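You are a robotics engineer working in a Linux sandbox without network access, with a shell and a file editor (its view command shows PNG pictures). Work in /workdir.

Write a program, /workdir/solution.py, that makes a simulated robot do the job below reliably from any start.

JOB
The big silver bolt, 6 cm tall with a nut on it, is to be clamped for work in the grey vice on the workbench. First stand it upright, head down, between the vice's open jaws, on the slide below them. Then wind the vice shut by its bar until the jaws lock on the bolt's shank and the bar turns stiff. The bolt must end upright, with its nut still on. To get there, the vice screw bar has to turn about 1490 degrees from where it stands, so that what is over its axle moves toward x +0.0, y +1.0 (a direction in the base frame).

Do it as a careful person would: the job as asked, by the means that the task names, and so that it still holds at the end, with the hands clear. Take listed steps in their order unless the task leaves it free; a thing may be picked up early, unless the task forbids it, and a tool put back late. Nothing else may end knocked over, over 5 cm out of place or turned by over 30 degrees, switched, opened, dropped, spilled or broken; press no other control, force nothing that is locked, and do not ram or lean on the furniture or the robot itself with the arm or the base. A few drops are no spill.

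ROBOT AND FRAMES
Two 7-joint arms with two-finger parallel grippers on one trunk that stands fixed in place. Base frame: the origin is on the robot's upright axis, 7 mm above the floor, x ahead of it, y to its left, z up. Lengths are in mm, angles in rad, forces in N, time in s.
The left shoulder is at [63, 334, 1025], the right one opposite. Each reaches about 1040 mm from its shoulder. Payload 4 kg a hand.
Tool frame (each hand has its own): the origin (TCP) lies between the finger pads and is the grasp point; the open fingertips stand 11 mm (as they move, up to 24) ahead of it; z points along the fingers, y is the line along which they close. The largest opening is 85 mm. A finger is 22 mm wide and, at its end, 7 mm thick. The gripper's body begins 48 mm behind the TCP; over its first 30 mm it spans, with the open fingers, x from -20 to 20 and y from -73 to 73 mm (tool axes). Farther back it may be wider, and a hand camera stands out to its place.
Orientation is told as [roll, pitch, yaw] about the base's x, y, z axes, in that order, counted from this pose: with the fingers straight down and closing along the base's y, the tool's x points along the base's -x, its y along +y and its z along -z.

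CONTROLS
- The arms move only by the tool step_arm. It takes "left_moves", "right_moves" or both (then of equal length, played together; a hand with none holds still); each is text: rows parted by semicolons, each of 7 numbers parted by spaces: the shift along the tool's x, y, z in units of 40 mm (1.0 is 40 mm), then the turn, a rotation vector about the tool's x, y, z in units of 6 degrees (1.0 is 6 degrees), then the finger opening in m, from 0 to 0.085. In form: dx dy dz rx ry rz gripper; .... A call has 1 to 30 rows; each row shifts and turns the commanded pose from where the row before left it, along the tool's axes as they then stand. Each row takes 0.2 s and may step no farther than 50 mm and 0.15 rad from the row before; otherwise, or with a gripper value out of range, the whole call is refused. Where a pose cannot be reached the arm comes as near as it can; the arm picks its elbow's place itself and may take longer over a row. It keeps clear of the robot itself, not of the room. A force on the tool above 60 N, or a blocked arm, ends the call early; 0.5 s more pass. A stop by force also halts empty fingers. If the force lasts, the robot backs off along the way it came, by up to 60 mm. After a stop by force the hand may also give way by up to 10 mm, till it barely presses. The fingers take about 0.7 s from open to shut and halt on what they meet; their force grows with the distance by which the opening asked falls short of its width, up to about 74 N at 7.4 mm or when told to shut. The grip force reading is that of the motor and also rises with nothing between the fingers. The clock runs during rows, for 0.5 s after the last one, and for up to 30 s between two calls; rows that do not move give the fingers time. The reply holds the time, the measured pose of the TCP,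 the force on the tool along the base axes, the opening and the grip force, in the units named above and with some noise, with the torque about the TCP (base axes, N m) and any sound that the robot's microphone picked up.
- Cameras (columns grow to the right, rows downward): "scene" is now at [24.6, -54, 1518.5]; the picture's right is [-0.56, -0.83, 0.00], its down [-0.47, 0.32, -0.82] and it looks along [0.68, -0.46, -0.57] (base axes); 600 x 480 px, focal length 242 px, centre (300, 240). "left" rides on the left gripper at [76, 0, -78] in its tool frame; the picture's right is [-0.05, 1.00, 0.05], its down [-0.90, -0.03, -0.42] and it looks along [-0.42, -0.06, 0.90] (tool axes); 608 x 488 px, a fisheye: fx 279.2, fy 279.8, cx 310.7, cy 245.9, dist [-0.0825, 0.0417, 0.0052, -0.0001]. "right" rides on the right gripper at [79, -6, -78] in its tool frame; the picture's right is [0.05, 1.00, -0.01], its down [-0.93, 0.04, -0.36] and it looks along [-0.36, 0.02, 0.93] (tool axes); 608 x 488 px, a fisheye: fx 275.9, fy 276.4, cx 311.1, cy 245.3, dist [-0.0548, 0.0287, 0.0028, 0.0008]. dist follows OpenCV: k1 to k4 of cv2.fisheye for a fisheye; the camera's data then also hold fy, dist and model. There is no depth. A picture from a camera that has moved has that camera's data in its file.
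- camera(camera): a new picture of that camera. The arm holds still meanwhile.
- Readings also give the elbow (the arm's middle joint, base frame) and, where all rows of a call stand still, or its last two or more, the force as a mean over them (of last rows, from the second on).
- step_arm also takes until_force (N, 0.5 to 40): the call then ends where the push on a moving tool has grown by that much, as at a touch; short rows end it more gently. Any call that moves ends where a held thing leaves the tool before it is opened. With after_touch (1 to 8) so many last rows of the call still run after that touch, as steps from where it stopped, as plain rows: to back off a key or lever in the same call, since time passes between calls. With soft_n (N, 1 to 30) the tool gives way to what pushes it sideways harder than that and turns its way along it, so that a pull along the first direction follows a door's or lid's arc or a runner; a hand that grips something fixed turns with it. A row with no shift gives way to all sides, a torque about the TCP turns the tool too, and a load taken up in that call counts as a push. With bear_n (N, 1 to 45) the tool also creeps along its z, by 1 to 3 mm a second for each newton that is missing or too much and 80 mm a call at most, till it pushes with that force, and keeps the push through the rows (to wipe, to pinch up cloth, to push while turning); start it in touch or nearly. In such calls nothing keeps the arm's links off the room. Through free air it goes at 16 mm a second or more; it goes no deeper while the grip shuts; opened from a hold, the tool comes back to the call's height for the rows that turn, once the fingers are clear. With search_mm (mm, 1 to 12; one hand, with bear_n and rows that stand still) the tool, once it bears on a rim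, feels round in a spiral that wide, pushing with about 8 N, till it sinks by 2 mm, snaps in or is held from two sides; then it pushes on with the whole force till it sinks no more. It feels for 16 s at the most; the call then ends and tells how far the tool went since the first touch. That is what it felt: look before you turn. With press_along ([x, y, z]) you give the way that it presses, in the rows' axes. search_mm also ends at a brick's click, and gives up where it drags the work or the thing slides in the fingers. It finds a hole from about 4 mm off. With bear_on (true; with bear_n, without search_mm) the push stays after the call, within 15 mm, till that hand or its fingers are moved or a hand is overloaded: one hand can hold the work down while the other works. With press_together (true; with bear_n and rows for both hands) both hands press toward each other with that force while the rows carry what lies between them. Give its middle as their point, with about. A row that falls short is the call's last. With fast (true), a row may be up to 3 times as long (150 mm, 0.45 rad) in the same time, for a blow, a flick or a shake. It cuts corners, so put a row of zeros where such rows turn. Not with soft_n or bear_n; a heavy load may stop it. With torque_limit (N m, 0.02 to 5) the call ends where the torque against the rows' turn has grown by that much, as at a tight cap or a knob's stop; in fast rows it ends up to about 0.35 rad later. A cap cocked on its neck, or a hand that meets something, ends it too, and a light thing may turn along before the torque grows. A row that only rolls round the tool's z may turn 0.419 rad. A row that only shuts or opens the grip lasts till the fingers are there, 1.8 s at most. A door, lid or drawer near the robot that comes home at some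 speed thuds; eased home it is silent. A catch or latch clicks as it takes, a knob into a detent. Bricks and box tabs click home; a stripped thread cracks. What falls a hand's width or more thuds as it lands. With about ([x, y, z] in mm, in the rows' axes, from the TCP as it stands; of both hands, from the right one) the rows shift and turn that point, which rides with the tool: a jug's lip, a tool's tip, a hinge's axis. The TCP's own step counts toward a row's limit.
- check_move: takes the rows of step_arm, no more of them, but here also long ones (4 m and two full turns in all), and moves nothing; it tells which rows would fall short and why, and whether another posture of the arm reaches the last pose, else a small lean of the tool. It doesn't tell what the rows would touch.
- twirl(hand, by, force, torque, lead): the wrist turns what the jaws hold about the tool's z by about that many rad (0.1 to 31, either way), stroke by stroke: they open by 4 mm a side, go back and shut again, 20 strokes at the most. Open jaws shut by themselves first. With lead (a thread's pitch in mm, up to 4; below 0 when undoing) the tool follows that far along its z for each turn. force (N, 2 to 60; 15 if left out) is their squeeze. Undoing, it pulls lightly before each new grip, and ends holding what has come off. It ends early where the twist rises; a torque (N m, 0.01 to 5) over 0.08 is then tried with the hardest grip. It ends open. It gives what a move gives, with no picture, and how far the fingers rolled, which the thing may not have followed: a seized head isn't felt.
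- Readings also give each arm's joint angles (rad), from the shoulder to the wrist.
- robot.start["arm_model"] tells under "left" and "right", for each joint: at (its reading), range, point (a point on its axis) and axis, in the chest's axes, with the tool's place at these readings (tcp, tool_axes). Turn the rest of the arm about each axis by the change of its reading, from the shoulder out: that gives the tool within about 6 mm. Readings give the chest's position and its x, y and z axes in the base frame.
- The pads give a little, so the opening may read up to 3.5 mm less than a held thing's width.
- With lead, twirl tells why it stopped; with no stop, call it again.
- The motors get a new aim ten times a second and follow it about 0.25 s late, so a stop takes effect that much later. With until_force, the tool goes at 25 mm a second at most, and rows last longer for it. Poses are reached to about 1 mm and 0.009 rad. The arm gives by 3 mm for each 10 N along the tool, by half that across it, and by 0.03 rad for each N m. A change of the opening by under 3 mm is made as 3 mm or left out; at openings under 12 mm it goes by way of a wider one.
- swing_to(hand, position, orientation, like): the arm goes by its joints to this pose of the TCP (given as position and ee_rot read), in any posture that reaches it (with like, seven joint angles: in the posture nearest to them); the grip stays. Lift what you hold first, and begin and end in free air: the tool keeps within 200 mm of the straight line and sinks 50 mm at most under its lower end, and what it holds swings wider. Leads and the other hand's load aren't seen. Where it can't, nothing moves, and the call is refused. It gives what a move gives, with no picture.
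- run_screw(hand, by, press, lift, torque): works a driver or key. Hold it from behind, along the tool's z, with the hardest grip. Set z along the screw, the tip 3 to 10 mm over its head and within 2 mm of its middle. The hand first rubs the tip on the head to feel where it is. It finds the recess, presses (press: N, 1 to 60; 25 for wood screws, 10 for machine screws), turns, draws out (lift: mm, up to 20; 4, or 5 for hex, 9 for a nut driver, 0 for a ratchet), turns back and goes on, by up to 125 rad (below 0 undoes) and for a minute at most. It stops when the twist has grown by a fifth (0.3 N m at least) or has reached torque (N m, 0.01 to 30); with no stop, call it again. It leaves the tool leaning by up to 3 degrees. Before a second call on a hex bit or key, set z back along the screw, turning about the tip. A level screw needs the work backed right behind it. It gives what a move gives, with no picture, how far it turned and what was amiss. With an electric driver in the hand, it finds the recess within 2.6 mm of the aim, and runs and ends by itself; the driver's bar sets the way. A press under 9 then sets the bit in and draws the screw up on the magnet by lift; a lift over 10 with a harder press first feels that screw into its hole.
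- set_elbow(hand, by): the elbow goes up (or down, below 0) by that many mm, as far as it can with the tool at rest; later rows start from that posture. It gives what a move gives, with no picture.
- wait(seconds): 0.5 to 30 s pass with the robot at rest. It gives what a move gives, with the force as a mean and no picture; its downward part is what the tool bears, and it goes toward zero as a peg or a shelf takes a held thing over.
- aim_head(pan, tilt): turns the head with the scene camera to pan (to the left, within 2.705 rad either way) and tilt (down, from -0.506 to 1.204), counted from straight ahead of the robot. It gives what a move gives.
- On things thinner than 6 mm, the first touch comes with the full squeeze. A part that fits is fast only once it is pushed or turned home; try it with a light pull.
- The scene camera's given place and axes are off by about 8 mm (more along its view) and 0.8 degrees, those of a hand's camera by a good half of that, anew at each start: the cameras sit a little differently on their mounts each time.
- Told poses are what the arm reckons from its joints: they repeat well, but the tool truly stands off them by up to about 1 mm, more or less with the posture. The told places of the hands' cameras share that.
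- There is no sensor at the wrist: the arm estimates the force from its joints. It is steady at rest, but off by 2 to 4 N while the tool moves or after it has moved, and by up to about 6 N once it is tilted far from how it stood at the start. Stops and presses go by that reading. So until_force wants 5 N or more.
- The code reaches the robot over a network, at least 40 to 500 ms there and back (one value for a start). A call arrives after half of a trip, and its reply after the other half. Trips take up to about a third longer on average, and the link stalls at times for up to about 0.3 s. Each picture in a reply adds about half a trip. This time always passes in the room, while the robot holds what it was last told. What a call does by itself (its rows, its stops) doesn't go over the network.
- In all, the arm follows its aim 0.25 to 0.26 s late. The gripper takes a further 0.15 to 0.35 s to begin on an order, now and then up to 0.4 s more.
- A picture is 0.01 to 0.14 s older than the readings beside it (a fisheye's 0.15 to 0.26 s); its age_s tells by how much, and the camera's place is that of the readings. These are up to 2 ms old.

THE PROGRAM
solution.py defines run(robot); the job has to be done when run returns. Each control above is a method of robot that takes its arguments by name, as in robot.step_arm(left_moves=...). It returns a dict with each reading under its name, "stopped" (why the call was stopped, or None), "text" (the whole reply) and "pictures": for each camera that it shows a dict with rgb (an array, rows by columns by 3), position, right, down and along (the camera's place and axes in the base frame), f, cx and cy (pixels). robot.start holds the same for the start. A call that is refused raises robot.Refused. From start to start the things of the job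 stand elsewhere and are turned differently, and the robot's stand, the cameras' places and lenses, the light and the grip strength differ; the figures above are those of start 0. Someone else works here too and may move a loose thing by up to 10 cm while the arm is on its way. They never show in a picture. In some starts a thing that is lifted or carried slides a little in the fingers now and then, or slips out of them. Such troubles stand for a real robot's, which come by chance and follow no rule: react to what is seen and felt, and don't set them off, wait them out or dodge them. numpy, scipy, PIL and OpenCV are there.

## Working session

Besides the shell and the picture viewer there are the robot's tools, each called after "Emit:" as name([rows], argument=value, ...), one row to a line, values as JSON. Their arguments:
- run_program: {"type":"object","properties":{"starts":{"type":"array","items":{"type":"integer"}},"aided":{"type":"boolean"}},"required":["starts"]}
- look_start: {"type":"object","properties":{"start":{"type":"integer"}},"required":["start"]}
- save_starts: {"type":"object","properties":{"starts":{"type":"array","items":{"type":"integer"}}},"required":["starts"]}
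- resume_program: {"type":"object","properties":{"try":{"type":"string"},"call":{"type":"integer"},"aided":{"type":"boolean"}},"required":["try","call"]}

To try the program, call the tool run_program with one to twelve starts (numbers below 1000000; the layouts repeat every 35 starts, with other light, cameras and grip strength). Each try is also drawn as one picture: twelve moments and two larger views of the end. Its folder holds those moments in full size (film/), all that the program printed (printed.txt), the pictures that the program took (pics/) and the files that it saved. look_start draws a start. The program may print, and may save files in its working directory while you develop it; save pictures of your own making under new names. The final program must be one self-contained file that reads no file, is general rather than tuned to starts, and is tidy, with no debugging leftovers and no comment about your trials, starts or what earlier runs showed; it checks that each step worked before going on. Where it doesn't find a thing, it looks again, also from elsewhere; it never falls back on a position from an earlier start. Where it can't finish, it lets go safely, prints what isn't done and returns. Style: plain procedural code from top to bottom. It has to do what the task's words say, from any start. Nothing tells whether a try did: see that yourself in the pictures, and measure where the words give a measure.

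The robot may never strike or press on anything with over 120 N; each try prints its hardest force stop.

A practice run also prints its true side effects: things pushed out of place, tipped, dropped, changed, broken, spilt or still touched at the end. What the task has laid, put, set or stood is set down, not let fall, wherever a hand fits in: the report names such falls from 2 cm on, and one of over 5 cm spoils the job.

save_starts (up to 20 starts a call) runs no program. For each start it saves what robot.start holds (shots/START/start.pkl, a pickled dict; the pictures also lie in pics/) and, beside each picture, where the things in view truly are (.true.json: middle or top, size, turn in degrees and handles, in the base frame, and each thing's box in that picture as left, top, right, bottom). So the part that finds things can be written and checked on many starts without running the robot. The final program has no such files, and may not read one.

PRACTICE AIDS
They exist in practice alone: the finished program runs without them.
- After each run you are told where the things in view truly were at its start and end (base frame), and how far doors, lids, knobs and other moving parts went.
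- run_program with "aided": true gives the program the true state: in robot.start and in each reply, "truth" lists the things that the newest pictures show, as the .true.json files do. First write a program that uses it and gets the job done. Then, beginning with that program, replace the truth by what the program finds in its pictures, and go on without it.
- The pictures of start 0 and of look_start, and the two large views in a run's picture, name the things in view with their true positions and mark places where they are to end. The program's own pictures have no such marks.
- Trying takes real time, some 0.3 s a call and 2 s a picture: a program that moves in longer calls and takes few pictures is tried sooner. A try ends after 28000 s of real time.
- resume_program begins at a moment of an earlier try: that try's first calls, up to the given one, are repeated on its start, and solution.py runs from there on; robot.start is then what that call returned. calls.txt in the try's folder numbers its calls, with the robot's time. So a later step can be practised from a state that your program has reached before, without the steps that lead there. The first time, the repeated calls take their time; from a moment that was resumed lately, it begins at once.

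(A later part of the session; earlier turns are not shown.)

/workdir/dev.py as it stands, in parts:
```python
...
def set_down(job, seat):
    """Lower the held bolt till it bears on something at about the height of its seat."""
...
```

Emit:
run_program(starts=[13,16,18,19,21,24,26,27,28,29,30,31], aided=true)

```text
start 13: the program ran to its end; ended at 398 s after 138 calls; force stops 0; side effects: none; picture: runs/013_start13/film.png
truly, at the start (base frame, mm): axle bolt middle [595.0, -234.0, 894.0], turned 23.0 degrees; vice jaws top [542.0, 0.0, 926.0], turned -137.0 degrees; vice screw bar middle [478.0, 69.0, 910.0], turned to 2280.0 degrees (shut 0.0, open 200.0); grease brush middle [449.0, -238.0, 872.0], turned -43.0 degrees; vice jaw middle [544.0, -2.0, 926.0], slid to 38.0 (shut 0.0, open 80.0); axle nut middle [595.0, -234.0, 881.0], turned 23.0 degrees; scouring pad middle [367.0, -340.0, 869.0]; spray bottle trigger middle [655.0, -398.0, 1089.0], turned to -0.0 degrees (shut 0.0, open 20.0); spray bottle middle [635.0, -429.0, 999.0], turned -123.0 degrees; grease tin middle [463.0, -480.0, 884.0], turned -168.0 degrees
truly, at the end (base frame, mm): axle bolt middle [550.0, -8.0, 956.0], turned -2.0 degrees; vice screw bar middle [496.0, 50.0, 910.0], turned to 703.0 degrees (shut 0.0, open 200.0); spray bottle trigger middle [655.0, -398.0, 1089.0], turned to -0.0 degrees (shut 0.0, open 20.0); scouring pad middle [367.0, -340.0, 869.0]; grease brush middle [449.0, -238.0, 872.0], turned -43.0 degrees; spray bottle middle [635.0, -429.0, 999.0], turned -123.0 degrees; grease tin middle [463.0, -480.0, 884.0], turned -168.0 degrees; cleaner power switch middle [592.0, -573.0, 924.0], turned to -9.0 degrees (shut -9.0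, open 9.0)
truly, parts that move: vice screw bar turns from 0 (shut) to 200 (open) degrees: 2280 at the start, 703 to 2280 on the way, 703 at the end; vice jaw slides from 0 (shut) to 80 (open) mm: 38 at the start, 11.7 to 38 on the way, 11.7 at the end; spray bottle trigger turns from 0 (shut) to 20 (open) degrees: -0 at the start, -0 to -0 on the way, -0 at the end; cleaner power switch turns from -9 (shut) to 9 (open) degrees: -9 at the start, -9 to -9 on the way, -9 at the end; cleaner start button slides from 0 (shut) to 2 (open) mm: -0 at the start, -0 to -0 on the way, -0 at the end; cleaner timer dial turns from 0 (shut) to 180 (open) degrees: 0 at the start, 0 to 0 on the way, 0 at the end; cleaner lid turns from 0 (shut) to 105 (open) degrees: -0 at the start, -0 to -0 on the way, -0 at the end
Done: the bolt stands clamped in the vice.

start 16: the program ran to its end; ended at 388 s after 140 calls; force stops 0; side effects: none; picture: runs/013_start16/film.png
truly, at the start (base frame, mm): axle bolt middle [509.0, -177.0, 890.0], turned 10.0 degrees; vice jaws top [524.0, -19.0, 922.0], turned -137.0 degrees; vice screw bar middle [460.0, 50.0, 906.0], turned to 2280.0 degrees (shut 0.0, open 200.0); axle nut middle [509.0, -177.0, 876.0], turned 10.0 degrees; vice jaw middle [526.0, -21.0, 922.0], slid to 38.0 (shut 0.0, open 80.0); scouring pad middle [348.0, -358.0, 865.0]; grease brush middle [549.0, -387.0, 868.0], turned -32.0 degrees; grease tin middle [547.0, -498.0, 880.0], turned -179.0 degrees; spray bottle trigger middle [753.0, -440.0, 1085.0], turned to -0.0 degrees (shut 0.0, open 20.0)
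truly, at the end (base frame, mm): axle bolt middle [531.0, -27.0, 952.0], turned 28.0 degrees; vice screw bar middle [478.0, 31.0, 906.0], turned to 702.3 degrees (shut 0.0, open 200.0); scouring pad middle [348.0, -358.0, 865.0]; grease brush middle [549.0, -387.0, 868.0], turned -32.0 degrees; spray bottle trigger middle [753.0, -440.0, 1085.0], turned to -0.0 degrees (shut 0.0, open 20.0); grease tin middle [547.0, -498.0, 880.0], turned -179.0 degrees
truly, parts that move: vice screw bar turns from 0 (shut) to 200 (open) degrees: 2280 at the start, 702.2 to 2280 on the way, 702.3 at the end; vice jaw slides from 0 (shut) to 80 (open) mm: 38 at the start, 11.7 to 38 on the way, 11.7 at the end; spray bottle trigger turns from 0 (shut) to 20 (open) degrees: -0 at the start, -0 to -0 on the way, -0 at the end; cleaner power switch turns from -9 (shut) to 9 (open) degrees: -9 at the start, -9 to -9 on the way, -9 at the end; cleaner start button slides from 0 (shut) to 2 (open) mm: -0 at the start, -0 to -0 on the way, -0 at the end; cleaner timer dial turns from 0 (shut) to 180 (open) degrees: 0 at the start, 0 to 0 on the way, 0 at the end; cleaner lid turns from 0 (shut) to 105 (open) degrees: -0 at the start, -0 to -0 on the way, -0 at the end; parts scale tare button slides from 0 (shut) to 2 (open) mm: -0 at the start, -0 to -0 on the way, -0 at the end
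Done: the bolt stands clamped in the vice.

start 18: the program ran to its end; ended at 589 s after 236 calls; force stops 0; side effects: none; picture: runs/013_start18/film.png
truly, at the start (base frame, mm): axle bolt middle [623.0, 150.0, 890.0], turned -165.0 degrees; vice jaws top [434.0, 45.0, 922.0], turned -39.0 degrees; vice screw bar middle [375.0, -28.0, 906.0], turned to 2280.0 degrees (shut 0.0, open 200.0); vice jaw middle [436.0, 47.0, 923.0], slid to 38.0 (shut 0.0, open 80.0); axle nut middle [623.0, 150.0, 877.0], turned -165.0 degrees; shop rag middle [672.0, 381.0, 862.0], its own corners [[536.0, 345.0, 861.0], [711.0, 251.0, 863.0], [805.0, 420.0, 862.0], [638.0, 516.0, 862.0]], 100% lying open; grease brush middle [763.0, 80.0, 869.0], turned 53.0 degrees
truly, at the end (base frame, mm): axle bolt middle [440.0, 54.0, 952.0], turned 126.0 degrees; vice jaws top [434.0, 45.0, 922.0], turned -39.0 degrees; vice screw bar middle [391.0, -8.0, 906.0], turned to 705.4 degrees (shut 0.0, open 200.0); axle nut middle [440.0, 54.0, 939.0], turned 132.0 degrees; vice jaw middle [452.0, 68.0, 923.0], slid to 11.8 (shut 0.0, open 80.0)
truly, parts that move: vice screw bar turns from 0 (shut) to 200 (open) degrees: 2280 at the start, 705.4 to 2280 on the way, 705.4 at the end; vice jaw slides from 0 (shut) to 80 (open) mm: 38 at the start, 11.8 to 38 on the way, 11.8 at the end; spray bottle trigger turns from 0 (shut) to 20 (open) degrees: -0 at the start, -0 to -0 on the way, -0 at the end; cleaner power switch turns from -9 (shut) to 9 (open) degrees: -9 at the start, -9 to -9 on the way, -9 at the end; cleaner start button slides from 0 (shut) to 2 (open) mm: -0 at the start, -0 to -0 on the way, -0 at the end
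Done: the bolt stands clamped in the vice.

start 19: the program ran to its end; ended at 365 s after 137 calls; force stops 0; side effects: none; picture: runs/013_start19/film.png
truly, at the start (base frame, mm): axle bolt middle [629.0, 140.0, 881.0], turned -29.0 degrees; vice jaws top [432.0, 41.0, 913.0], turned -44.0 degrees; vice screw bar middle [367.0, -26.0, 897.0], turned to 2280.0 degrees (shut 0.0, open 200.0); vice jaw middle [434.0, 43.0, 913.0], slid to 38.0 (shut 0.0, open 80.0); axle nut middle [629.0, 140.0, 867.0], turned -29.0 degrees; shop rag middle [701.0, 353.0, 852.0], its own corners [[563.0, 330.0, 852.0], [728.0, 221.0, 853.0], [837.0, 380.0, 853.0], [680.0, 491.0, 852.0]], 100% lying open; grease brush middle [735.0, 46.0, 859.0], turned 33.0 degrees
truly, at the end (base frame, mm): axle bolt middle [439.0, 50.0, 943.0], turned -29.0 degrees; vice screw bar middle [385.0, -7.0, 897.0], turned to 702.2 degrees (shut 0.0, open 200.0); axle nut middle [439.0, 50.0, 929.0], turned -29.0 degrees; vice jaw middle [453.0, 62.0, 913.0], slid to 11.7 (shut 0.0, open 80.0)
truly, parts that move: vice screw bar turns from 0 (shut) to 200 (open) degrees: 2280 at the start, 702.2 to 2280 on the way, 702.2 at the end; vice jaw slides from 0 (shut) to 80 (open) mm: 38 at the start, 11.7 to 38 on the way, 11.7 at the end; spray bottle trigger turns from 0 (shut) to 20 (open) degrees: -0 at the start, -0 to -0 on the way, -0 at the end; cleaner power switch turns from -9 (shut) to 9 (open) degrees: -9 at the start, -9 to -9 on the way, -9 at the end; cleaner start button slides from 0 (shut) to 2 (open) mm: -0 at the start, -0 to -0 on the way, -0 at the end
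Done: the bolt stands clamped in the vice.

start 21: the program ran to its end; ended at 394 s after 135 calls; force stops 0; side effects: none; picture: runs/013_start21/film.png
truly, at the start (base frame, mm): axle bolt middle [613.0, -550.0, 883.0], turned 88.0 degrees; vice jaws top [506.0, -423.0, 915.0], turned -86.0 degrees; vice screw bar middle [412.0, -430.0, 899.0], turned to 2280.0 degrees (shut 0.0, open 200.0); vice jaw middle [509.0, -423.0, 915.0], slid to 38.0 (shut 0.0, open 80.0); axle nut middle [613.0, -550.0, 870.0], turned 88.0 degrees
truly, at the end (base frame, mm): axle bolt middle [517.0, -424.0, 945.0], turned 79.0 degrees; vice jaws top [506.0, -423.0, 915.0], turned -86.0 degrees; vice screw bar middle [438.0, -428.0, 899.0], turned to 702.6 degrees (shut 0.0, open 200.0); vice jaw middle [535.0, -421.0, 915.0], slid to 11.7 (shut 0.0, open 80.0)
truly, parts that move: vice screw bar turns from 0 (shut) to 200 (open) degrees: 2280 at the start, 702.6 to 2280 on the way, 702.6 at the end; vice jaw slides from 0 (shut) to 80 (open) mm: 38 at the start, 11.7 to 38 on the way, 11.7 at the end; spray bottle trigger turns from 0 (shut) to 20 (open) degrees: -0 at the start, -0 to -0 on the way, -0 at the end; cleaner power switch turns from -9 (shut) to 9 (open) degrees: -9 at the start, -9 to -9 on the way, -9 at the end
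Done: the bolt stands clamped in the vice.

start 24: the program ran to its end; ended at 125 s after 92 calls; force stops 0; side effects: none; picture: runs/013_start24/film.png
truly, at the start (base frame, mm): axle bolt middle [852.0, -65.0, 881.0], turned -41.0 degrees; vice screw bar middle [535.0, 61.0, 897.0], turned to 2280.0 degrees (shut 0.0, open 200.0); vice jaw middle [631.0, 50.0, 913.0], slid to 38.0 (shut 0.0, open 80.0); scouring pad middle [716.0, -322.0, 856.0]
truly, at the end (base frame, mm): axle bolt middle [852.0, -65.0, 881.0], turned -41.0 degrees; vice screw bar middle [535.0, 61.0, 897.0], turned to 2280.0 degrees (shut 0.0, open 200.0); vice jaw middle [631.0, 50.0, 913.0], slid to 38.0 (shut 0.0, open 80.0); scouring pad middle [716.0, -322.0, 856.0]; axle nut middle [852.0, -65.0, 867.0], turned -41.0 degrees; grease brush middle [858.0, -157.0, 859.0], turned 2.0 degrees
truly, parts that move: vice screw bar turns from 0 (shut) to 200 (open) degrees: 2280 at the start, 2280 to 2280 on the way, 2280 at the end; vice jaw slides from 0 (shut) to 80 (open) mm: 38 at the start, 38 to 38 on the way, 38 at the end
Not done: the bolt is not to be found on the bench; it is not in the vice, and the vice is not wound shut.

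start 26: the program ran to its end; ended at 172 s after 72 calls; force stops 0; side effects: axle bolt tipped; picture: runs/013_start26/film.png
truly, at the start (base frame, mm): axle bolt middle [715.0, 47.0, 887.0], turned -23.0 degrees; vice jaws top [521.0, -50.0, 919.0], turned -48.0 degrees; vice screw bar middle [452.0, -114.0, 903.0], turned to 2280.0 degrees (shut 0.0, open 200.0); vice jaw middle [524.0, -48.0, 920.0], slid to 38.0 (shut 0.0, open 80.0); axle nut middle [715.0, 47.0, 874.0], turned -23.0 degrees; spray bottle trigger middle [832.0, 67.0, 1082.0], turned to -0.0 degrees (shut 0.0, open 20.0); grease brush middle [761.0, -80.0, 866.0], turned 10.0 degrees; shop rag middle [807.0, 246.0, 859.0], its own corners [[668.0, 231.0, 858.0], [827.0, 112.0, 860.0], [945.0, 265.0, 859.0], [794.0, 385.0, 859.0]], 100% lying open; spray bottle middle [868.0, 60.0, 992.0], turned -10.0 degrees
truly, at the end (base frame, mm): axle bolt middle [805.0, 10.0, 869.0], turned 42.0 degrees; vice screw bar middle [452.0, -114.0, 903.0], turned to 2280.0 degrees (shut 0.0, open 200.0)
truly, parts that move: vice screw bar turns from 0 (shut) to 200 (open) degrees: 2280 at the start, 2280 to 2280 on the way, 2280 at the end; vice jaw slides from 0 (shut) to 80 (open) mm: 38 at the start, 38 to 38 on the way, 38 at the end; spray bottle trigger turns from 0 (shut) to 20 (open) degrees: -0 at the start, -0 to -0 on the way, -0 at the end; cleaner power switch turns from -9 (shut) to 9 (open) degrees: -9 at the start, -9 to -9 on the way, -9 at the end; cleaner start button slides from 0 (shut) to 2 (open) mm: -0 at the start, -0 to -0 on the way, -0 at the end
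Not done: the bolt is where neither hand can take it; it is not in the vice, and the vice is not wound shut.

start 27: the program ran to its end; ended at 441 s after 157 calls; force stops 0; side effects: none; picture: runs/013_start27/film.png
truly, at the start (base frame, mm): axle bolt middle [731.0, 83.0, 885.0], turned 39.0 degrees; vice jaws top [500.0, -21.0, 917.0], turned -42.0 degrees; vice screw bar middle [437.0, -91.0, 901.0], turned to 2280.0 degrees (shut 0.0, open 200.0); vice jaw middle [502.0, -19.0, 917.0], slid to 38.0 (shut 0.0, open 80.0); axle nut middle [731.0, 83.0, 871.0], turned 39.0 degrees; grease brush middle [719.0, -64.0, 863.0], turned 21.0 degrees; shop rag middle [756.0, 301.0, 856.0], its own corners [[619.0, 273.0, 856.0], [789.0, 170.0, 857.0], [891.0, 333.0, 857.0], [730.0, 438.0, 856.0]], 100% lying open; spray bottle trigger middle [878.0, 138.0, 1080.0], turned to -0.0 degrees (shut 0.0, open 20.0)
truly, at the end (base frame, mm): axle bolt middle [507.0, -13.0, 947.0], turned 123.0 degrees; vice jaws top [500.0, -21.0, 917.0], turned -42.0 degrees; vice screw bar middle [455.0, -72.0, 901.0], turned to 702.6 degrees (shut 0.0, open 200.0)
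truly, parts that move: vice screw bar turns from 0 (shut) to 200 (open) degrees: 2280 at the start, 702.6 to 2280 on the way, 702.6 at the end; vice jaw slides from 0 (shut) to 80 (open) mm: 38 at the start, 11.7 to 38 on the way, 11.7 at the end; spray bottle trigger turns from 0 (shut) to 20 (open) degrees: -0 at the start, -0 to -0 on the way, -0 at the end; cleaner power switch turns from -9 (shut) to 9 (open) degrees: -9 at the start, -9 to -9 on the way, -9 at the end; cleaner start button slides from 0 (shut) to 2 (open) mm: -0 at the start, -0 to -0 on the way, -0 at the end; cleaner timer dial turns from 0 (shut) to 180 (open) degrees: 0 at the start, 0 to 0 on the way, 0 at the end
Done: the bolt stands clamped in the vice.

start 28: the program ran to its end; ended at 732 s after 303 calls; force stops 0; side effects: axle bolt tipped; picture: runs/013_start28/film.png
truly, at the start (base frame, mm): axle bolt middle [707.0, 27.0, 881.0], turned 164.0 degrees; vice screw bar middle [419.0, -104.0, 897.0], turned to 2280.0 degrees (shut 0.0, open 200.0); ink pad middle [639.0, 569.0, 957.0], turned -70.0 degrees; pivot plate card middle [591.0, 716.0, 951.0], turned -71.0 degrees; vice jaw middle [491.0, -39.0, 913.0], slid to 38.0 (shut 0.0, open 80.0); link rod card middle [464.0, 816.0, 951.0], turned -53.0 degrees; top tool cabinet drawer middle [525.0, 778.0, 863.0], slid to 0.0 (shut 0.0, open 375.0); rubber stamp middle [726.0, 724.0, 990.0], turned -73.0 degrees; second tool cabinet drawer middle [525.0, 778.0, 770.0], slid to 0.0 (shut 0.0, open 375.0); axle nut middle [707.0, 27.0, 867.0], turned 164.0 degrees
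truly, at the end (base frame, mm): axle bolt middle [596.0, 139.0, 862.0], turned -48.0 degrees; vice screw bar middle [419.0, -104.0, 897.0], turned to 2280.0 degrees (shut 0.0, open 200.0); ink pad middle [639.0, 569.0, 957.0], turned -70.0 degrees
truly, parts that move: vice screw bar turns from 0 (shut) to 200 (open) degrees: 2280 at the start, 2280 to 2280 on the way, 2280 at the end; vice jaw slides from 0 (shut) to 80 (open) mm: 38 at the start, 38 to 38 on the way, 38 at the end; top tool cabinet drawer slides from 0 (shut) to 375 (open) mm: 0 at the start, 0 to 0 on the way, 0 at the end; second tool cabinet drawer slides from 0 (shut) to 375 (open) mm: 0 at the start, 0 to 0 on the way, 0 at the end; spray bottle trigger turns from 0 (shut) to 20 (open) degrees: -0 at the start, -0 to -0 on the way, -0 at the end; cleaner power switch turns from -9 (shut) to 9 (open) degrees: -9 at the start, -9 to -9 on the way, -9 at the end; cleaner start button slides from 0 (shut) to 2 (open) mm: -0 at the start, -0 to -0 on the way, -0 at the end; cleaner timer dial turns from 0 (shut) to 180 (open) degrees: 0 at the start, 0 to 0 on the way, 0 at the end
Not done: the bolt could not be stood between the jaws; it is not in the vice, and the vice is not wound shut.

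start 29: the program ran to its end; ended at 526 s after 210 calls; force stops 0; side effects: none; picture: runs/013_start29/film.png
truly, at the start (base frame, mm): axle bolt middle [720.0, -134.0, 893.0], turned -35.0 degrees; vice jaws top [660.0, 40.0, 925.0], turned -131.0 degrees; vice screw bar middle [589.0, 102.0, 909.0], turned to 2280.0 degrees (shut 0.0, open 200.0); parts scale tare button middle [454.0, -563.0, 882.0], slid to -0.0 (shut 0.0, open 2.0); parts scale middle [505.0, -651.0, 872.0], turned 178.0 degrees; scouring pad middle [520.0, -316.0, 868.0]; cleaner timer dial middle [684.0, -606.0, 926.0], turned to 0.0 degrees (shut 0.0, open 180.0); vice jaw middle [663.0, 38.0, 925.0], slid to 38.0 (shut 0.0, open 80.0); grease tin middle [695.0, -456.0, 883.0], turned -140.0 degrees; cleaner start button middle [735.0, -565.0, 921.0], slid to -0.0 (shut 0.0, open 2.0)
truly, at the end (base frame, mm): axle bolt middle [669.0, 33.0, 955.0], turned -86.0 degrees; vice jaws top [660.0, 40.0, 925.0], turned -131.0 degrees; vice screw bar middle [609.0, 85.0, 909.0], turned to 703.4 degrees (shut 0.0, open 200.0); scouring pad middle [520.0, -316.0, 868.0]; parts scale tare button middle [454.0, -563.0, 882.0], slid to -0.0 (shut 0.0, open 2.0)
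truly, parts that move: vice screw bar turns from 0 (shut) to 200 (open) degrees: 2280 at the start, 703.4 to 2280 on the way, 703.4 at the end; parts scale tare button slides from 0 (shut) to 2 (open) mm: -0 at the start, -0 to -0 on the way, -0 at the end; cleaner timer dial turns from 0 (shut) to 180 (open) degrees: 0 at the start, 0 to 0 on the way, 0 at the end; vice jaw slides from 0 (shut) to 80 (open) mm: 38 at the start, 11.7 to 38 on the way, 11.7 at the end; cleaner start button slides from 0 (shut) to 2 (open) mm: -0 at the start, -0 to -0 on the way, -0 at the end; spray bottle trigger turns from 0 (shut) to 20 (open) degrees: -0 at the start, -0 to -0 on the way, -0 at the end; cleaner power switch turns from -9 (shut) to 9 (open) degrees: -9 at the start, -9 to -9 on the way, -9 at the end
Done: the bolt stands clamped in the vice.

start 30: the program ran to its end; ended at 410 s after 136 calls; force stops 0; side effects: none; picture: runs/013_start30/film.png
truly, at the start (base frame, mm): axle bolt middle [553.0, -129.0, 896.0], turned -125.0 degrees; vice jaws top [492.0, 41.0, 928.0], turned -129.0 degrees; vice screw bar middle [418.0, 99.0, 912.0], turned to 2280.0 degrees (shut 0.0, open 200.0); vice jaw middle [494.0, 39.0, 928.0], slid to 38.0 (shut 0.0, open 80.0); axle nut middle [553.0, -129.0, 882.0], turned -125.0 degrees; scouring pad middle [367.0, -321.0, 871.0]; grease brush middle [529.0, -206.0, 874.0], turned 6.0 degrees
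truly, at the end (base frame, mm): axle bolt middle [501.0, 35.0, 958.0], turned -174.0 degrees; vice screw bar middle [439.0, 83.0, 912.0], turned to 703.6 degrees (shut 0.0, open 200.0); scouring pad middle [367.0, -321.0, 871.0]; grease brush middle [529.0, -206.0, 874.0], turned 6.0 degrees; spray bottle trigger middle [771.0, -361.0, 1091.0], turned to -0.0 degrees (shut 0.0, open 20.0); grease tin middle [541.0, -521.0, 886.0], turned -128.0 degrees; cleaner power switch middle [625.0, -520.0, 926.0], turned to -9.0 degrees (shut -9.0, open 9.0); axle nut middle [501.0, 35.0, 944.0], turned -174.0 degrees; cleaner timer dial middle [545.0, -604.0, 929.0], turned to 0.0 degrees (shut 0.0, open 180.0); cleaner start button middle [594.0, -560.0, 924.0], slid to -0.0 (shut 0.0, open 2.0); cleaner lid middle [656.0, -629.0, 1041.0], turned to -0.0 degrees (shut 0.0, open 105.0)
truly, parts that move: vice screw bar turns from 0 (shut) to 200 (open) degrees: 2280 at the start, 703.6 to 2280 on the way, 703.6 at the end; vice jaw slides from 0 (shut) to 80 (open) mm: 38 at the start, 11.7 to 38 on the way, 11.7 at the end; cleaner power switch turns from -9 (shut) to 9 (open) degrees: -9 at the start, -9 to -9 on the way, -9 at the end; cleaner timer dial turns from 0 (shut) to 180 (open) degrees: 0 at the start, 0 to 0 on the way, 0 at the end; cleaner start button slides from 0 (shut) to 2 (open) mm: -0 at the start, -0 to -0 on the way, -0 at the end; cleaner lid turns from 0 (shut) to 105 (open) degrees: -0 at the start, -0 to -0 on the way, -0 at the end; spray bottle trigger turns from 0 (shut) to 20 (open) degrees: -0 at the start, -0 to -0 on the way, -0 at the end
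Done: the bolt stands clamped in the vice.

start 31: the program ran to its end; ended at 347 s after 132 calls; force stops 0; side effects: none; picture: runs/013_start31/film.png
truly, at the start (base frame, mm): axle bolt middle [841.0, -105.0, 883.0], turned 93.0 degrees; vice screw bar middle [548.0, -15.0, 900.0], turned to 2280.0 degrees (shut 0.0, open 200.0); vice jaw middle [644.0, -27.0, 916.0], slid to 38.0 (shut 0.0, open 80.0); scouring pad middle [727.0, -399.0, 859.0]
truly, at the end (base frame, mm): axle bolt middle [652.0, -28.0, 945.0], turned 68.0 degrees; vice jaws top [641.0, -26.0, 916.0], turned -97.0 degrees; vice screw bar middle [574.0, -18.0, 900.0], turned to 703.7 degrees (shut 0.0, open 200.0)
truly, parts that move: vice screw bar turns from 0 (shut) to 200 (open) degrees: 2280 at the start, 703.7 to 2280 on the way, 703.7 at the end; vice jaw slides from 0 (shut) to 80 (open) mm: 38 at the start, 11.7 to 38 on the way, 11.7 at the end; spray bottle trigger turns from 0 (shut) to 20 (open) degrees: -0 at the start, -0 to -0 on the way, -0 at the end; cleaner power switch turns from -9 (shut) to 9 (open) degrees: -9 at the start, -9 to -9 on the way, -9 at the end; cleaner start button slides from 0 (shut) to 2 (open) mm: -0 at the start, -0 to -0 on the way, -0 at the end; cleaner timer dial turns from 0 (shut) to 180 (open) degrees: 0 at the start, 0 to 0 on the way, 0 at the end; cleaner lid turns from 0 (shut) to 105 (open) degrees: -0 at the start, -0 to -0 on the way, -0 at the end
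Done: the bolt stands clamped in the vice.
```

```bash
cd /workdir; cat > o.sh <<'E'
for d in "$@"; do echo == $d; grep -v '^stroke True\|^swing\|set_down.*force on\|^cand' runs/$d/out.txt | awk '/true bolt/{k=$1 $5 $6 $7 $8; if(k==p)next; p=k; sub(/ bar .*/,"")}1' | cut -c1-${W:-170}; done
E
sh o.sh 013_start{24,26,28}
```

```text
== 013_start24
   ! ['follow', 'travel', 'tour'] 53.3  [ 1.4  9.5 -1.3] [-129. -152.  177.] [4.4, -1.3, 1.6] 85.1 [1.312, 0.925, 0.354, 0.901, 0.785, 1.634, -1.805]
   ! ['follow', 'travel', 'tour'] 54.2  [ 1.3  9.5 -1.2] [-129. -152.  177.] [4.4, -1.1, 1.7] 85.1 [1.312, 0.923, 0.354, 0.904, 0.787, 1.632, -1.805]
   ! ['follow', 'travel', 'tour'] 55.2  [ 1.3  9.5 -1.2] [-129. -152.  177.] [4.4, -1.4, 1.4] 85.1 [1.312, 0.923, 0.354, 0.904, 0.787, 1.632, -1.805]
no way
   ! ['follow', 'travel', 'tour'] 56.3  [-103.9  -68.3   13.5] [-129. -152.  177.] [4.5, -1.1, 1.8] 85.1 [1.312, 0.923, 0.354, 0.904, 0.787, 1.632, -1.805]
   ! ['follow', 'travel', 'tour'] 57.3  [-103.9  -68.2   13.5] [-129. -152.  177.] [4.4, -1.0, 1.6] 85.1 [1.312, 0.923, 0.354, 0.904, 0.787, 1.632, -1.805]
   ! ['follow', 'travel', 'tour'] 58.2  [-103.9  -68.2   13.5] [-129. -152.  177.] [4.4, -1.2, 1.4] 85.1 [1.312, 0.923, 0.354, 0.904, 0.787, 1.632, -1.805]
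no way
fit 0.53 0.5 [-10.51 -10.77  21.     0.01]
   ! ['follow', 'travel', 'tour'] 64.8  [ -73.1 -115.7  -63.1] [-121. -139.  156.] [4.6, -1.2, 1.8] 85.1 [1.312, 0.923, 0.354, 0.904, 0.787, 1.632, -1.805]
no way
   ! ['follow', 'travel', 'tour'] 66.0  [-250.3  -64.8   19.8] [-121. -139.  156.] [4.5, -1.2, 1.7] 85.1 [1.312, 0.923, 0.354, 0.904, 0.787, 1.632, -1.805]
   ! ['follow', 'travel', 'tour'] 66.9  [-250.3  -64.9   19.8] [-121. -139.  156.] [4.5, -1.2, 1.9] 85.1 [1.312, 0.923, 0.354, 0.904, 0.787, 1.632, -1.805]
   ! ['follow', 'travel', 'tour'] 67.8  [-250.3  -64.8   19.8] [-121. -139.  156.] [4.7, -1.4, 1.6] 85.1 [1.312, 0.923, 0.354, 0.904, 0.787, 1.632, -1.805]
no way
   ! ['follow', 'travel', 'tour'] 69.0  [-243.5  -35.    39.3] [-121. -139.  156.] [4.4, -1.1, 1.6] 85.1 [1.312, 0.923, 0.354, 0.904, 0.787, 1.632, -1.805]
   ! ['follow', 'travel', 'tour'] 69.9  [-243.5  -35.1   39.3] [-121. -139.  156.] [4.4, -1.2, 1.4] 85.1 [1.312, 0.923, 0.354, 0.904, 0.787, 1.632, -1.805]
   ! ['follow', 'travel', 'tour'] 70.8  [-243.5  -35.1   39.3] [-121. -139.  156.] [4.5, -1.2, 1.8] 85.1 [1.312, 0.923, 0.354, 0.904, 0.787, 1.632, -1.805]
no way
bolt [215.75   -90.1875] 0 []
bolt [ 317.75  -313.875] 0 []
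   ! ['follow', 'travel', 'tour'] 72.0  [   0.     0.1 -130. ] [-121. -139.  156.] [4.5, -1.4, 1.7] 85.1 [1.312, 0.923, 0.354, 0.904, 0.787, 1.632, -1.805]
   ! ['follow', 'travel', 'tour'] 72.9  [-42.5 -99.9 -63.1] [-121. -139.  156.] [4.3, -1.2, 1.7] 85.1 [1.312, 0.923, 0.354, 0.904, 0.787, 1.632, -1.805]
no way
   ! ['follow', 'travel', 'tour'] 74.0  [-204.5  -44.6   19.8] [-121. -139.  156.] [4.5, -1.0, 1.5] 85.1 [1.312, 0.923, 0.354, 0.904, 0.787, 1.632, -1.805]
   ! ['follow', 'travel', 'tour'] 75.0  [-204.5  -44.6   19.8] [-121. -139.  156.] [4.3, -1.0, 1.8] 85.1 [1.312, 0.923, 0.354, 0.904, 0.787, 1.632, -1.805]
   ! ['follow', 'travel', 'tour'] 75.9  [-178.6  -47.4    3.8] [-121. -139.  156.] [4.4, -1.2, 1.8] 85.1 [1.312, 0.923, 0.354, 0.904, 0.787, 1.632, -1.805]
no way
   ! ['follow', 'travel', 'tour'] 77.0  [-192.2   14.2   39.3] [-121. -139.  156.] [4.6, -1.2, 1.7] 85.1 [1.312, 0.923, 0.354, 0.904, 0.787, 1.632, -1.805]
   ! ['follow', 'travel', 'tour'] 77.9  [-192.2   14.3   39.3] [-121. -139.  156.] [4.5, -1.3, 1.6] 85.1 [1.312, 0.923, 0.354, 0.904, 0.787, 1.632, -1.805]
   ! ['follow', 'travel', 'tour'] 78.9  [-192.2   14.2   39.3] [-121. -139.  156.] [4.6, -1.2, 1.6] 85.1 [1.312, 0.923, 0.354, 0.904, 0.787, 1.632, -1.805]
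no way
bolt [ 170. -120.] 0 []
   ! ['follow', 'travel', 'tour'] 80.1  [-257.8 -270.2   17.5] [-121. -139.  156.] [4.6, -1.3, 1.5] 85.1 [1.312, 0.923, 0.354, 0.904, 0.787, 1.632, -1.805]
   ! ['follow', 'travel', 'tour'] 81.0  [-242.9 -271.7   -7.5] [-121. -139.  156.] [4.6, -1.4, 1.8] 85.1 [1.312, 0.923, 0.354, 0.904, 0.787, 1.632, -1.805]
   ! ['follow', 'travel', 'tour'] 82.0  [-105.2 -259.4  -64.1] [-121. -139.  156.] [4.6, -1.3, 1.8] 85.1 [1.312, 0.923, 0.354, 0.904, 0.787, 1.632, -1.805]
no way
   ! ['follow', 'travel', 'tour'] 83.1  [-171.3 -191.8   23.3] [-121. -139.  156.] [4.5, -1.3, 1.8] 85.1 [1.312, 0.923, 0.354, 0.904, 0.787, 1.632, -1.805]
   ! ['follow', 'travel', 'tour'] 84.0  [-171.3 -191.7   23.3] [-121. -139.  156.] [4.9, -1.3, 1.7] 85.1 [1.312, 0.923, 0.354, 0.904, 0.787, 1.632, -1.805]
   ! ['follow', 'travel', 'tour'] 84.9  [-171.3 -191.7   23.3] [-121. -139.  156.] [4.7, -1.3, 1.7] 85.1 [1.312, 0.923, 0.354, 0.904, 0.787, 1.632, -1.805]
   ! ['follow', 'travel', 'tour'] 85.8  [-171.3 -191.8   23.3] [-121. -139.  156.] [4.6, -1.3, 1.6] 85.1 [1.312, 0.923, 0.354, 0.904, 0.787, 1.632, -1.805]
no way
   ! ['follow', 'travel', 'tour'] 87.0  [-251.5 -211.1   42.5] [-121. -139.  156.] [4.6, -1.2, 1.8] 85.1 [1.312, 0.923, 0.354, 0.904, 0.787, 1.632, -1.805]
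   ! ['follow', 'travel', 'tour'] 87.9  [-251.5 -211.1   42.6] [-121. -139.  156.] [4.7, -1.2, 1.9] 85.1 [1.312, 0.923, 0.354, 0.904, 0.787, 1.632, -1.805]
   ! ['follow', 'travel', 'tour'] 88.8  [-251.5 -211.1   42.6] [-121. -139.  156.] [4.6, -1.1, 1.8] 85.1 [1.312, 0.923, 0.354, 0.904, 0.787, 1.632, -1.805]
no way
   ! ['follow', 'travel', 'tour'] 90.0  [-228.4 -134.4   39.3] [-121. -139.  156.] [4.6, -1.5, 1.8] 85.1 [1.312, 0.923, 0.354, 0.904, 0.787, 1.632, -1.805]
   ! ['follow', 'travel', 'tour'] 90.9  [-228.4 -134.4   39.3] [-121. -139.  156.] [4.4, -1.3, 1.6] 85.1 [1.312, 0.923, 0.354, 0.904, 0.787, 1.632, -1.805]
   ! ['follow', 'travel', 'tour'] 91.8  [-228.4 -134.4   39.3] [-121. -139.  156.] [4.5, -1.2, 1.9] 85.1 [1.312, 0.923, 0.354, 0.904, 0.787, 1.632, -1.805]
no way
bolt [170.  80.] 0 []
   ! ['follow', 'travel', 'tour'] 93.1  [-164.6  120.9   25.9] [-121. -139.  156.] [4.4, -1.4, 1.9] 85.1 [1.312, 0.923, 0.354, 0.904, 0.787, 1.632, -1.805]
   ! ['follow', 'travel', 'tour'] 94.0  [-164.6  120.9   25.9] [-121. -139.  156.] [4.7, -1.2, 1.6] 85.1 [1.312, 0.923, 0.354, 0.904, 0.787, 1.632, -1.805]
   ! ['follow', 'travel', 'tour'] 94.9  [   0.    0. -130.] [-121. -139.  156.] [4.8, -1.3, 1.6] 85.1 [1.312, 0.923, 0.354, 0.904, 0.787, 1.632, -1.805]
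   ! ['follow', 'travel', 'tour'] 95.8  [-112.9  115.2   -6.1] [-121. -139.  156.] [4.5, -1.1, 1.9] 85.1 [1.312, 0.923, 0.354, 0.904, 0.787, 1.632, -1.805]
no way
bolt [ 170. -330.] 0 []
bolt [ 380. -120.] 0 []
   ! ['follow', 'travel', 'tour'] 97.2  [-383.1 -205.8   25.9] [-121. -139.  156.] [4.3, -1.4, 1.9] 85.1 [1.312, 0.923, 0.354, 0.904, 0.787, 1.632, -1.805]
   ! ['follow', 'travel', 'tour'] 98.2  [-383.1 -205.9   25.9] [-121. -139.  156.] [4.5, -1.1, 1.9] 85.1 [1.312, 0.923, 0.354, 0.904, 0.787, 1.632, -1.805]
   ! ['follow', 'travel', 'tour'] 99.1  [-331.4 -211.5   -6.1] [-121. -139.  156.] [4.5, -1.2, 1.7] 85.1 [1.312, 0.923, 0.354, 0.904, 0.787, 1.632, -1.805]
no way
bolt [380.  80.] 0 []
bolt [ 380. -330.] 0 []
   ! ['follow', 'travel', 'tour'] 100.3  [129.3 -13.8 -80. ] [-121. -139.  156.] [4.7, -1.2, 1.9] 85.1 [1.312, 0.923, 0.354, 0.904, 0.787, 1.632, -1.805]
no way
   ! ['follow', 'travel', 'tour'] 101.4  [-116.1   32.9   42.6] [-121. -139.  156.] [4.6, -1.3, 2.0] 85.1 [1.312, 0.923, 0.354, 0.904, 0.787, 1.632, -1.805]
   ! ['follow', 'travel', 'tour'] 102.4  [-116.1   33.    42.6] [-121. -139.  156.] [4.6, -1.2, 1.7] 85.1 [1.312, 0.923, 0.354, 0.904, 0.787, 1.632, -1.805]
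   ! ['follow', 'travel', 'tour'] 103.3  [-64.4  27.4  10.6] [-121. -139.  156.] [4.5, -1.3, 1.7] 85.1 [1.312, 0.923, 0.354, 0.904, 0.787, 1.632, -1.805]
no way
   ! ['follow', 'travel', 'tour'] 104.4  [-24.1 104.   23.3] [-121. -139.  156.] [4.5, -1.2, 2.0] 85.1 [1.312, 0.923, 0.354, 0.904, 0.787, 1.632, -1.805]
   ! ['follow', 'travel', 'tour'] 105.3  [-24.1 104.   23.3] [-121. -139.  156.] [4.6, -1.4, 2.0] 85.1 [1.312, 0.923, 0.354, 0.904, 0.787, 1.632, -1.805]
   ! ['follow', 'travel', 'tour'] 106.3  [-24.1 104.   23.3] [-121. -139.  156.] [4.6, -1.2, 1.9] 85.1 [1.312, 0.923, 0.354, 0.904, 0.787, 1.632, -1.805]
no way
   ! ['follow', 'travel', 'tour'] 107.4  [-60.7 102.4  20.8] [-121. -139.  156.] [4.6, -1.1, 1.6] 85.1 [1.312, 0.923, 0.354, 0.904, 0.787, 1.632, -1.805]
   ! ['follow', 'travel', 'tour'] 108.3  [-60.7 102.4  20.8] [-121. -139.  156.] [4.6, -1.2, 1.8] 85.1 [1.312, 0.923, 0.354, 0.904, 0.787, 1.632, -1.805]
   ! ['follow', 'travel', 'tour'] 109.2  [-60.7 102.4  20.8] [-121. -139.  156.] [4.7, -1.3, 2.2] 85.1 [1.312, 0.923, 0.354, 0.904, 0.787, 1.632, -1.805]
no way
bolt [  50 -200] 0 []
   ! ['follow', 'travel', 'tour'] 110.5  [-172.8 -306.9   15.4] [-121. -139.  156.] [4.5, -1.3, 1.9] 85.1 [1.312, 0.923, 0.354, 0.904, 0.787, 1.632, -1.805]
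   ! ['follow', 'travel', 'tour'] 111.4  [129.3 -14.  -80. ] [-121. -139.  156.] [4.8, -1.5, 2.2] 85.1 [1.312, 0.923, 0.354, 0.904, 0.787, 1.632, -1.805]
no way
   ! ['follow', 'travel', 'tour'] 112.5  [-136.6 -271.1   42.6] [-121. -139.  156.] [4.6, -1.1, 1.8] 85.1 [1.312, 0.923, 0.354, 0.904, 0.787, 1.632, -1.805]
   ! ['follow', 'travel', 'tour'] 113.4  [-136.6 -271.2   42.6] [-121. -139.  156.] [4.8, -1.4, 1.8] 85.1 [1.312, 0.923, 0.354, 0.904, 0.787, 1.632, -1.805]
   ! ['follow', 'travel', 'tour'] 114.4  [-136.6 -271.2   42.6] [-121. -139.  156.] [4.6, -1.1, 1.9] 85.1 [1.312, 0.923, 0.354, 0.904, 0.787, 1.632, -1.805]
   ! ['follow', 'travel', 'tour'] 115.3  [-136.6 -271.2   42.6] [-121. -139.  156.] [4.6, -1.2, 1.8] 85.1 [1.312, 0.923, 0.354, 0.904, 0.787, 1.632, -1.805]
no way
   ! ['follow', 'travel', 'tour'] 116.4  [-111.5 -137.4   23.3] [-121. -139.  156.] [4.7, -1.0, 2.0] 85.1 [1.312, 0.923, 0.354, 0.904, 0.787, 1.632, -1.805]
   ! ['follow', 'travel', 'tour'] 117.3  [-111.5 -137.4   23.3] [-121. -139.  156.] [4.5, -1.4, 1.7] 85.1 [1.312, 0.923, 0.354, 0.904, 0.787, 1.632, -1.805]
   ! ['follow', 'travel', 'tour'] 118.2  [-111.5 -137.4   23.3] [-121. -139.  156.] [4.6, -1.3, 1.7] 85.1 [1.312, 0.923, 0.354, 0.904, 0.787, 1.632, -1.805]
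no way
   ! ['follow', 'travel', 'tour'] 119.3  [-162.1 -192.2   22.9] [-121. -139.  156.] [4.6, -1.1, 1.8] 85.1 [1.312, 0.923, 0.354, 0.904, 0.787, 1.632, -1.805]
   ! ['follow', 'travel', 'tour'] 120.3  [-162.1 -192.2   22.9] [-121. -139.  156.] [4.5, -1.2, 1.8] 85.1 [1.312, 0.923, 0.354, 0.904, 0.787, 1.632, -1.805]
   ! ['follow', 'travel', 'tour'] 121.2  [-162.1 -192.2   22.9] [-121. -139.  156.] [4.6, -1.3, 1.8] 85.1 [1.312, 0.923, 0.354, 0.904, 0.787, 1.632, -1.805]
no way
bolt [ 50 130] 0 []
refused it found no way there; nothing moved
   ! ['follow', 'travel', 'park'] 123.2  [ 29.8  -3.2 -50. ] [-121. -139.  156.] [4.6, -1.5, 1.9] 85.1 [1.312, 0.923, 0.354, 0.904, 0.787, 1.632, -1.805]
   ! ['follow', 'travel', 'park'] 124.1  [   0.     0.1 -130. ] [-121. -139.  156.] [4.6, -1.2, 1.9] 85.1 [1.312, 0.923, 0.354, 0.904, 0.787, 1.632, -1.805]
no way
   ! ['follow', 'move', 'lift_clear'] 125.0  [   0.     0.  -122.4] [-121. -139.  156.] [4.6, -1.2, 1.7] 85.1 [1.312, 0.923, 0.354, 0.904, 0.787, 1.632, -1.805]
Not done: the bolt is not to be found on the bench; it is not in the vice, and the vice is not wound shut.
== 013_start26
fit 0.52 0.5 [ 2.4  -6.54 -5.75  0.01]
    find_bolt 79.7 true bolt [190.1 -59.8 -32.9] 0
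bolt [191.375 -58.875] 3 [([190.8, -58.8, -20.5, 0.0, 0.0], 0.4), ([-20.9, 108.7, -20.5, 0.0, 0.0], 0.14), ([292.4, -119.9, -20.5, 0.0, 0.0], 0.09), ([343.0, -149.3, -20.
plan left [-15.  40.] 16.1
    take_bolt 104.9 true bolt [190.1 -59.8 -32.9] 0
check [-1.7 -0.9  0.   0.   0. ] 0.69
check [-1.3 -0.4  0.   0.   0. ] 0.34
   ! ['follow', 'transfer', 'stand_bolt'] 115.8 stopped in row 15 (left hand): the held thing left the tool; the commanded pose is now the [ -0.7  -0.4 -75.2] [181. -56. 
transfer False [181. -56. 127.]
    find_bolt 128.2 true bolt [ 231.4 -148.   -50.9] 90
bolt [181.40635967 -56.30643531] 4 [([232.0, -160.6, -53.9, 4.7, 1.5], 0.48), ([231.4, -160.1, -52.1, 4.7, 1.6], 0.47), ([218.1, -104.9, -20.5, 0.0, 0.0], 0.2), ([229.9, 
bolt [ 231.96885967 -160.61893531] 2 [([230.6, -159.7, -50.8, 4.7, 1.5], 0.62), ([229.5, -159.2, -47.6, 1.5, 1.7], 0.37), ([170.4, -180.9, -20.5, 0.0, 0.0], 0.17), ([164.
Not done: the bolt is where neither hand can take it; it is not in the vice, and the vice is not wound shut.
== 013_start28
fit 0.52 0.48 [  0.44  -8.4  -12.     0.  ]
    find_bolt 87.3 true bolt [189.6 -96.5 -32. ] 0
bolt [188.9375 -97.125 ] 4 [([189.1, -97.4, -20.5, 0.0, 0.0], 0.41), ([381.4, -82.8, -20.5, 0.0, 0.0], 0.14), ([407.7, -79.4, -20.5, 0.0, 0.0], 0.14), ([-15.3, 101.9, -20
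plan left [-15.  20.] 20
    take_bolt 116.2 true bolt [189.6 -96.5 -32. ] 0
check [0.8 0.2 0.  0.  0. ] 0.54
check [ 3.  -0.2  0.   0.   0. ] 0.43
   ! ['follow', 'transfer', 'stand_bolt'] 129.4 stopped in row 29 (left hand): the held thing left the tool; the commanded pose is now the [-0.6 -0.5 -6.4] [185. -96. 141
transfer False [185. -96. 141.]
    find_bolt 140.5 true bolt [341.1 -67.7 -50. ] 97
bolt [184.83230444 -96.38015813] 4 [([342.3, -61.6, -47.8, 0.8, 1.8], 0.28), ([307.8, 55.2, -56.9, 6.0, 1.6], 0.21), ([-14.2, 102.9, -20.5, 0.0, 0.0], 0.15), ([396.5, -82
bolt [342.26980444 -61.56765813] 3 [([348.0, -58.3, -49.2, 0.9, 1.5], 0.4), ([550.3, -158.6, -20.5, 0.0, 0.0], 0.23), ([259.0, -208.6, -57.3, 6.2, 1.5], 0.19), ([265.7, -
plan left (True, 0.71, 0.0, array([230.,  80., -62.]), array([ 0.82,  0.  , -0.57])) 8.8
    take_bolt 190.4 true bolt [341.1 -67.7 -50. ] 97
check [-0.8 -2.8 -4.1 -0.   0.1] 0.48
check [-0.2  2.2 -3.2 -0.2  0. ] 0.22
seated [ 0.6  0.4 21.5]
transfer True [212.  68. 127.]
    find_bolt 222.6 true bolt [187.4  47.1 -51. ] 97
bolt [212.39476412  67.76136865] 4 [([177.8, 41.1, -51.7, 3.7, 1.6], 0.52), ([176.9, 40.9, -49.4, 0.6, 1.5], 0.36), ([46.0, 101.3, -20.5, 0.0, 0.0], 0.15), ([169.0, 39.9,
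plan left (False, 0.24, -0.5, array([170.,  60., -62.]), array([ 0.33,  0.  , -0.94])) 15.0
    take_bolt 257.3 true bolt [187.4  47.1 -51. ] 97
check [ 0.9  0.9 -0.6  0.  -0.3] 0.35
check [ 3.2  3.   0.   0.  -0.2] 0.3
   ! ['follow', 'transfer', 'stand_bolt'] 266.8 stopped in row 12 (left hand): the held thing left the tool; the commanded pose is now the [-1.2  0.5 -0.7] [172.  39.  26
transfer False [172.  39. 127.]
    find_bolt 281.6 true bolt [162.2  83.4 -50. ] 90
bolt [171.92524769  38.83839786] 4 [([152.2, 77.0, -48.7, 3.7, 1.5], 0.5), ([152.4, 77.0, -48.7, 0.5, 1.6], 0.24), ([34.6, 179.6, -20.5, 0.0, 0.0], 0.17), ([-19.2, 86.4, 
plan left (False, 0.24, -0.5, array([170.,  80., -62.]), array([ 0.22,  0.  , -0.97])) 11.9
    take_bolt 320.3 true bolt [162.2  83.4 -50. ] 90
check [ 1.1  1.1 -4.1 -0.   0.1] 0.4
check [ 1.7  1.7 -2.2 -0.   0.1] 0.44
seated [0.3 0.4 0.3]
transfer True [167.  80. 127.]
    find_bolt 354.1 true bolt [181.4  80.8 -50. ] 90
bolt [167.10932177  80.015295  ] 4 [([171.0, 79.8, -51.1, 3.2, 1.5], 0.48), ([171.7, 80.1, -48.7, 0.0, 1.3], 0.31), ([160.3, 85.0, -20.5, 0.0, 0.0], 0.18), ([176.2, 86.0,
plan left (True, 0.24, 0.5, array([170.,  80., -62.]), array([ 0.97, -0.  , -0.26])) 13.7
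    take_bolt 394.2 true bolt [181.4  80.8 -50. ] 90
check [0.2 0.  0.9 0.  0. ] 0.36
check [ 5.4  0.4 -3.6 -0.   0.1] 0.43
    find_bolt 407.6 true bolt [181.4  80.8 -50. ] 90
bolt [170.98432177  79.765295  ] 4 [([170.9, 79.9, -50.0, 3.2, 1.6], 0.45), ([172.0, 80.3, -49.6, 0.0, 1.3], 0.3), ([161.0, 84.8, -20.5, 0.0, 0.0], 0.16), ([177.1, 85.3, 
plan left (True, 0.24, 0.5, array([170.,  80., -62.]), array([ 0.97, -0.  , -0.26])) 13.8
    take_bolt 450.3 true bolt [181.4  80.8 -50. ] 90
check [ 0.6  1.7 -1.1  0.1  0. ] 0.37
check [ 3.8  0.6 -4.1  0.   0.1] 0.49
   ! ['follow', 'transfer', 'stand_bolt'] 459.6 stopped in row 11 (left hand): the held thing left the tool; the commanded pose is now the [ 0.5 -0.7 -8. ] [167.  79.  18
transfer False [167.  79. 127.]
    find_bolt 469.6 true bolt [176.9  57.9 -50. ] 91
bolt [166.7419716   78.86418516] 4 [([166.3, 58.2, -50.9, 3.1, 1.6], 0.41), ([167.2, 58.6, -50.4, -0.0, 1.4], 0.37), ([142.3, 59.9, -45.3, 3.1, 1.3], 0.21), ([155.1, 52.2
plan left (False, 0.41, 0.0, array([170.,  60., -62.]), array([ 0.12,  0.  , -0.99])) 18.2
    take_bolt 504.0 true bolt [176.9  57.9 -50. ] 91
check [ 0.6 -0.4  1.3  0.   0. ] 0.4
check [-1.5  0.2 -3.2  0.   0. ] 0.43
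   ! ['follow', 'transfer', 'stand_bolt'] 512.4 stopped in row 7 (left hand): the held thing left the tool; the commanded pose is now the  [ -0.1  -0.4 -25.5] [164.  58. 
transfer False [164.  58. 127.]
    find_bolt 527.6 true bolt [170.8  52.7 -51. ] 97
bolt [163.95739647  58.05202186] 4 [([159.2, 52.2, -51.9, 3.2, 1.6], 0.54), ([160.3, 58.6, -54.3, 0.0, 1.4], 0.31), ([26.6, 196.0, -20.5, 0.0, 0.0], 0.16), ([180.8, 61.6,
plan left (False, 0.41, 0.0, array([170.,  60., -62.]), array([ 0.16,  0.  , -0.99])) 13.9
    take_bolt 567.2 true bolt [170.8  52.7 -51. ] 97
check [-1.5 -0.4 -7.3  0.   0.1] 0.0
    find_bolt 580.6 true bolt [170.8  52.7 -51. ] 97
bolt [159.20739647  52.17702186] 4 [([159.9, 51.7, -52.2, 3.2, 1.7], 0.6), ([160.6, 51.6, -53.8, 0.0, 1.4], 0.38), ([180.7, 62.2, -47.6, 0.3, 1.2], 0.18), ([161.4, 36.2, 
plan left (False, 0.59, 0.0, array([170.,  60., -62.]), array([ 0.05,  0.  , -1.  ])) 20
    take_bolt 615.9 true bolt [170.8  52.7 -51. ] 97
check [ 0.   0.6 -0.8  0.   0.1] 0.34
check [ 0.4 -0.4 -0.8 -0.   0. ] 0.37
seated [ 0.1 -0.  -3.5]
transfer True [169.  60. 127.]
    find_bolt 650.2 true bolt [181.  61. -51.] 97
bolt [169.24719785  59.87356007] 4 [([170.1, 60.2, -54.3, 3.2, 1.7], 0.56), ([170.1, 67.7, -53.6, 0.0, 1.4], 0.38), ([190.7, 71.6, -49.4, 0.3, 1.2], 0.2), ([170.1, 53.6, 
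plan left (False, 0.41, 0.0, array([170.,  60., -62.]), array([ 0.22,  0.  , -0.97])) 20
    take_bolt 689.8 true bolt [181.  61. -51.] 97
check [ 0.   0.2 -1.7  0.  -0. ] 0.42
check [ 1.3  0.   1.1 -0.   0. ] 0.41
seated [ 0.3  0.2 -0.3]
transfer False [166.  60. 127.]
Not done: the bolt could not be stood between the jaws; it is not in the vice, and the vice is not wound shut.
```

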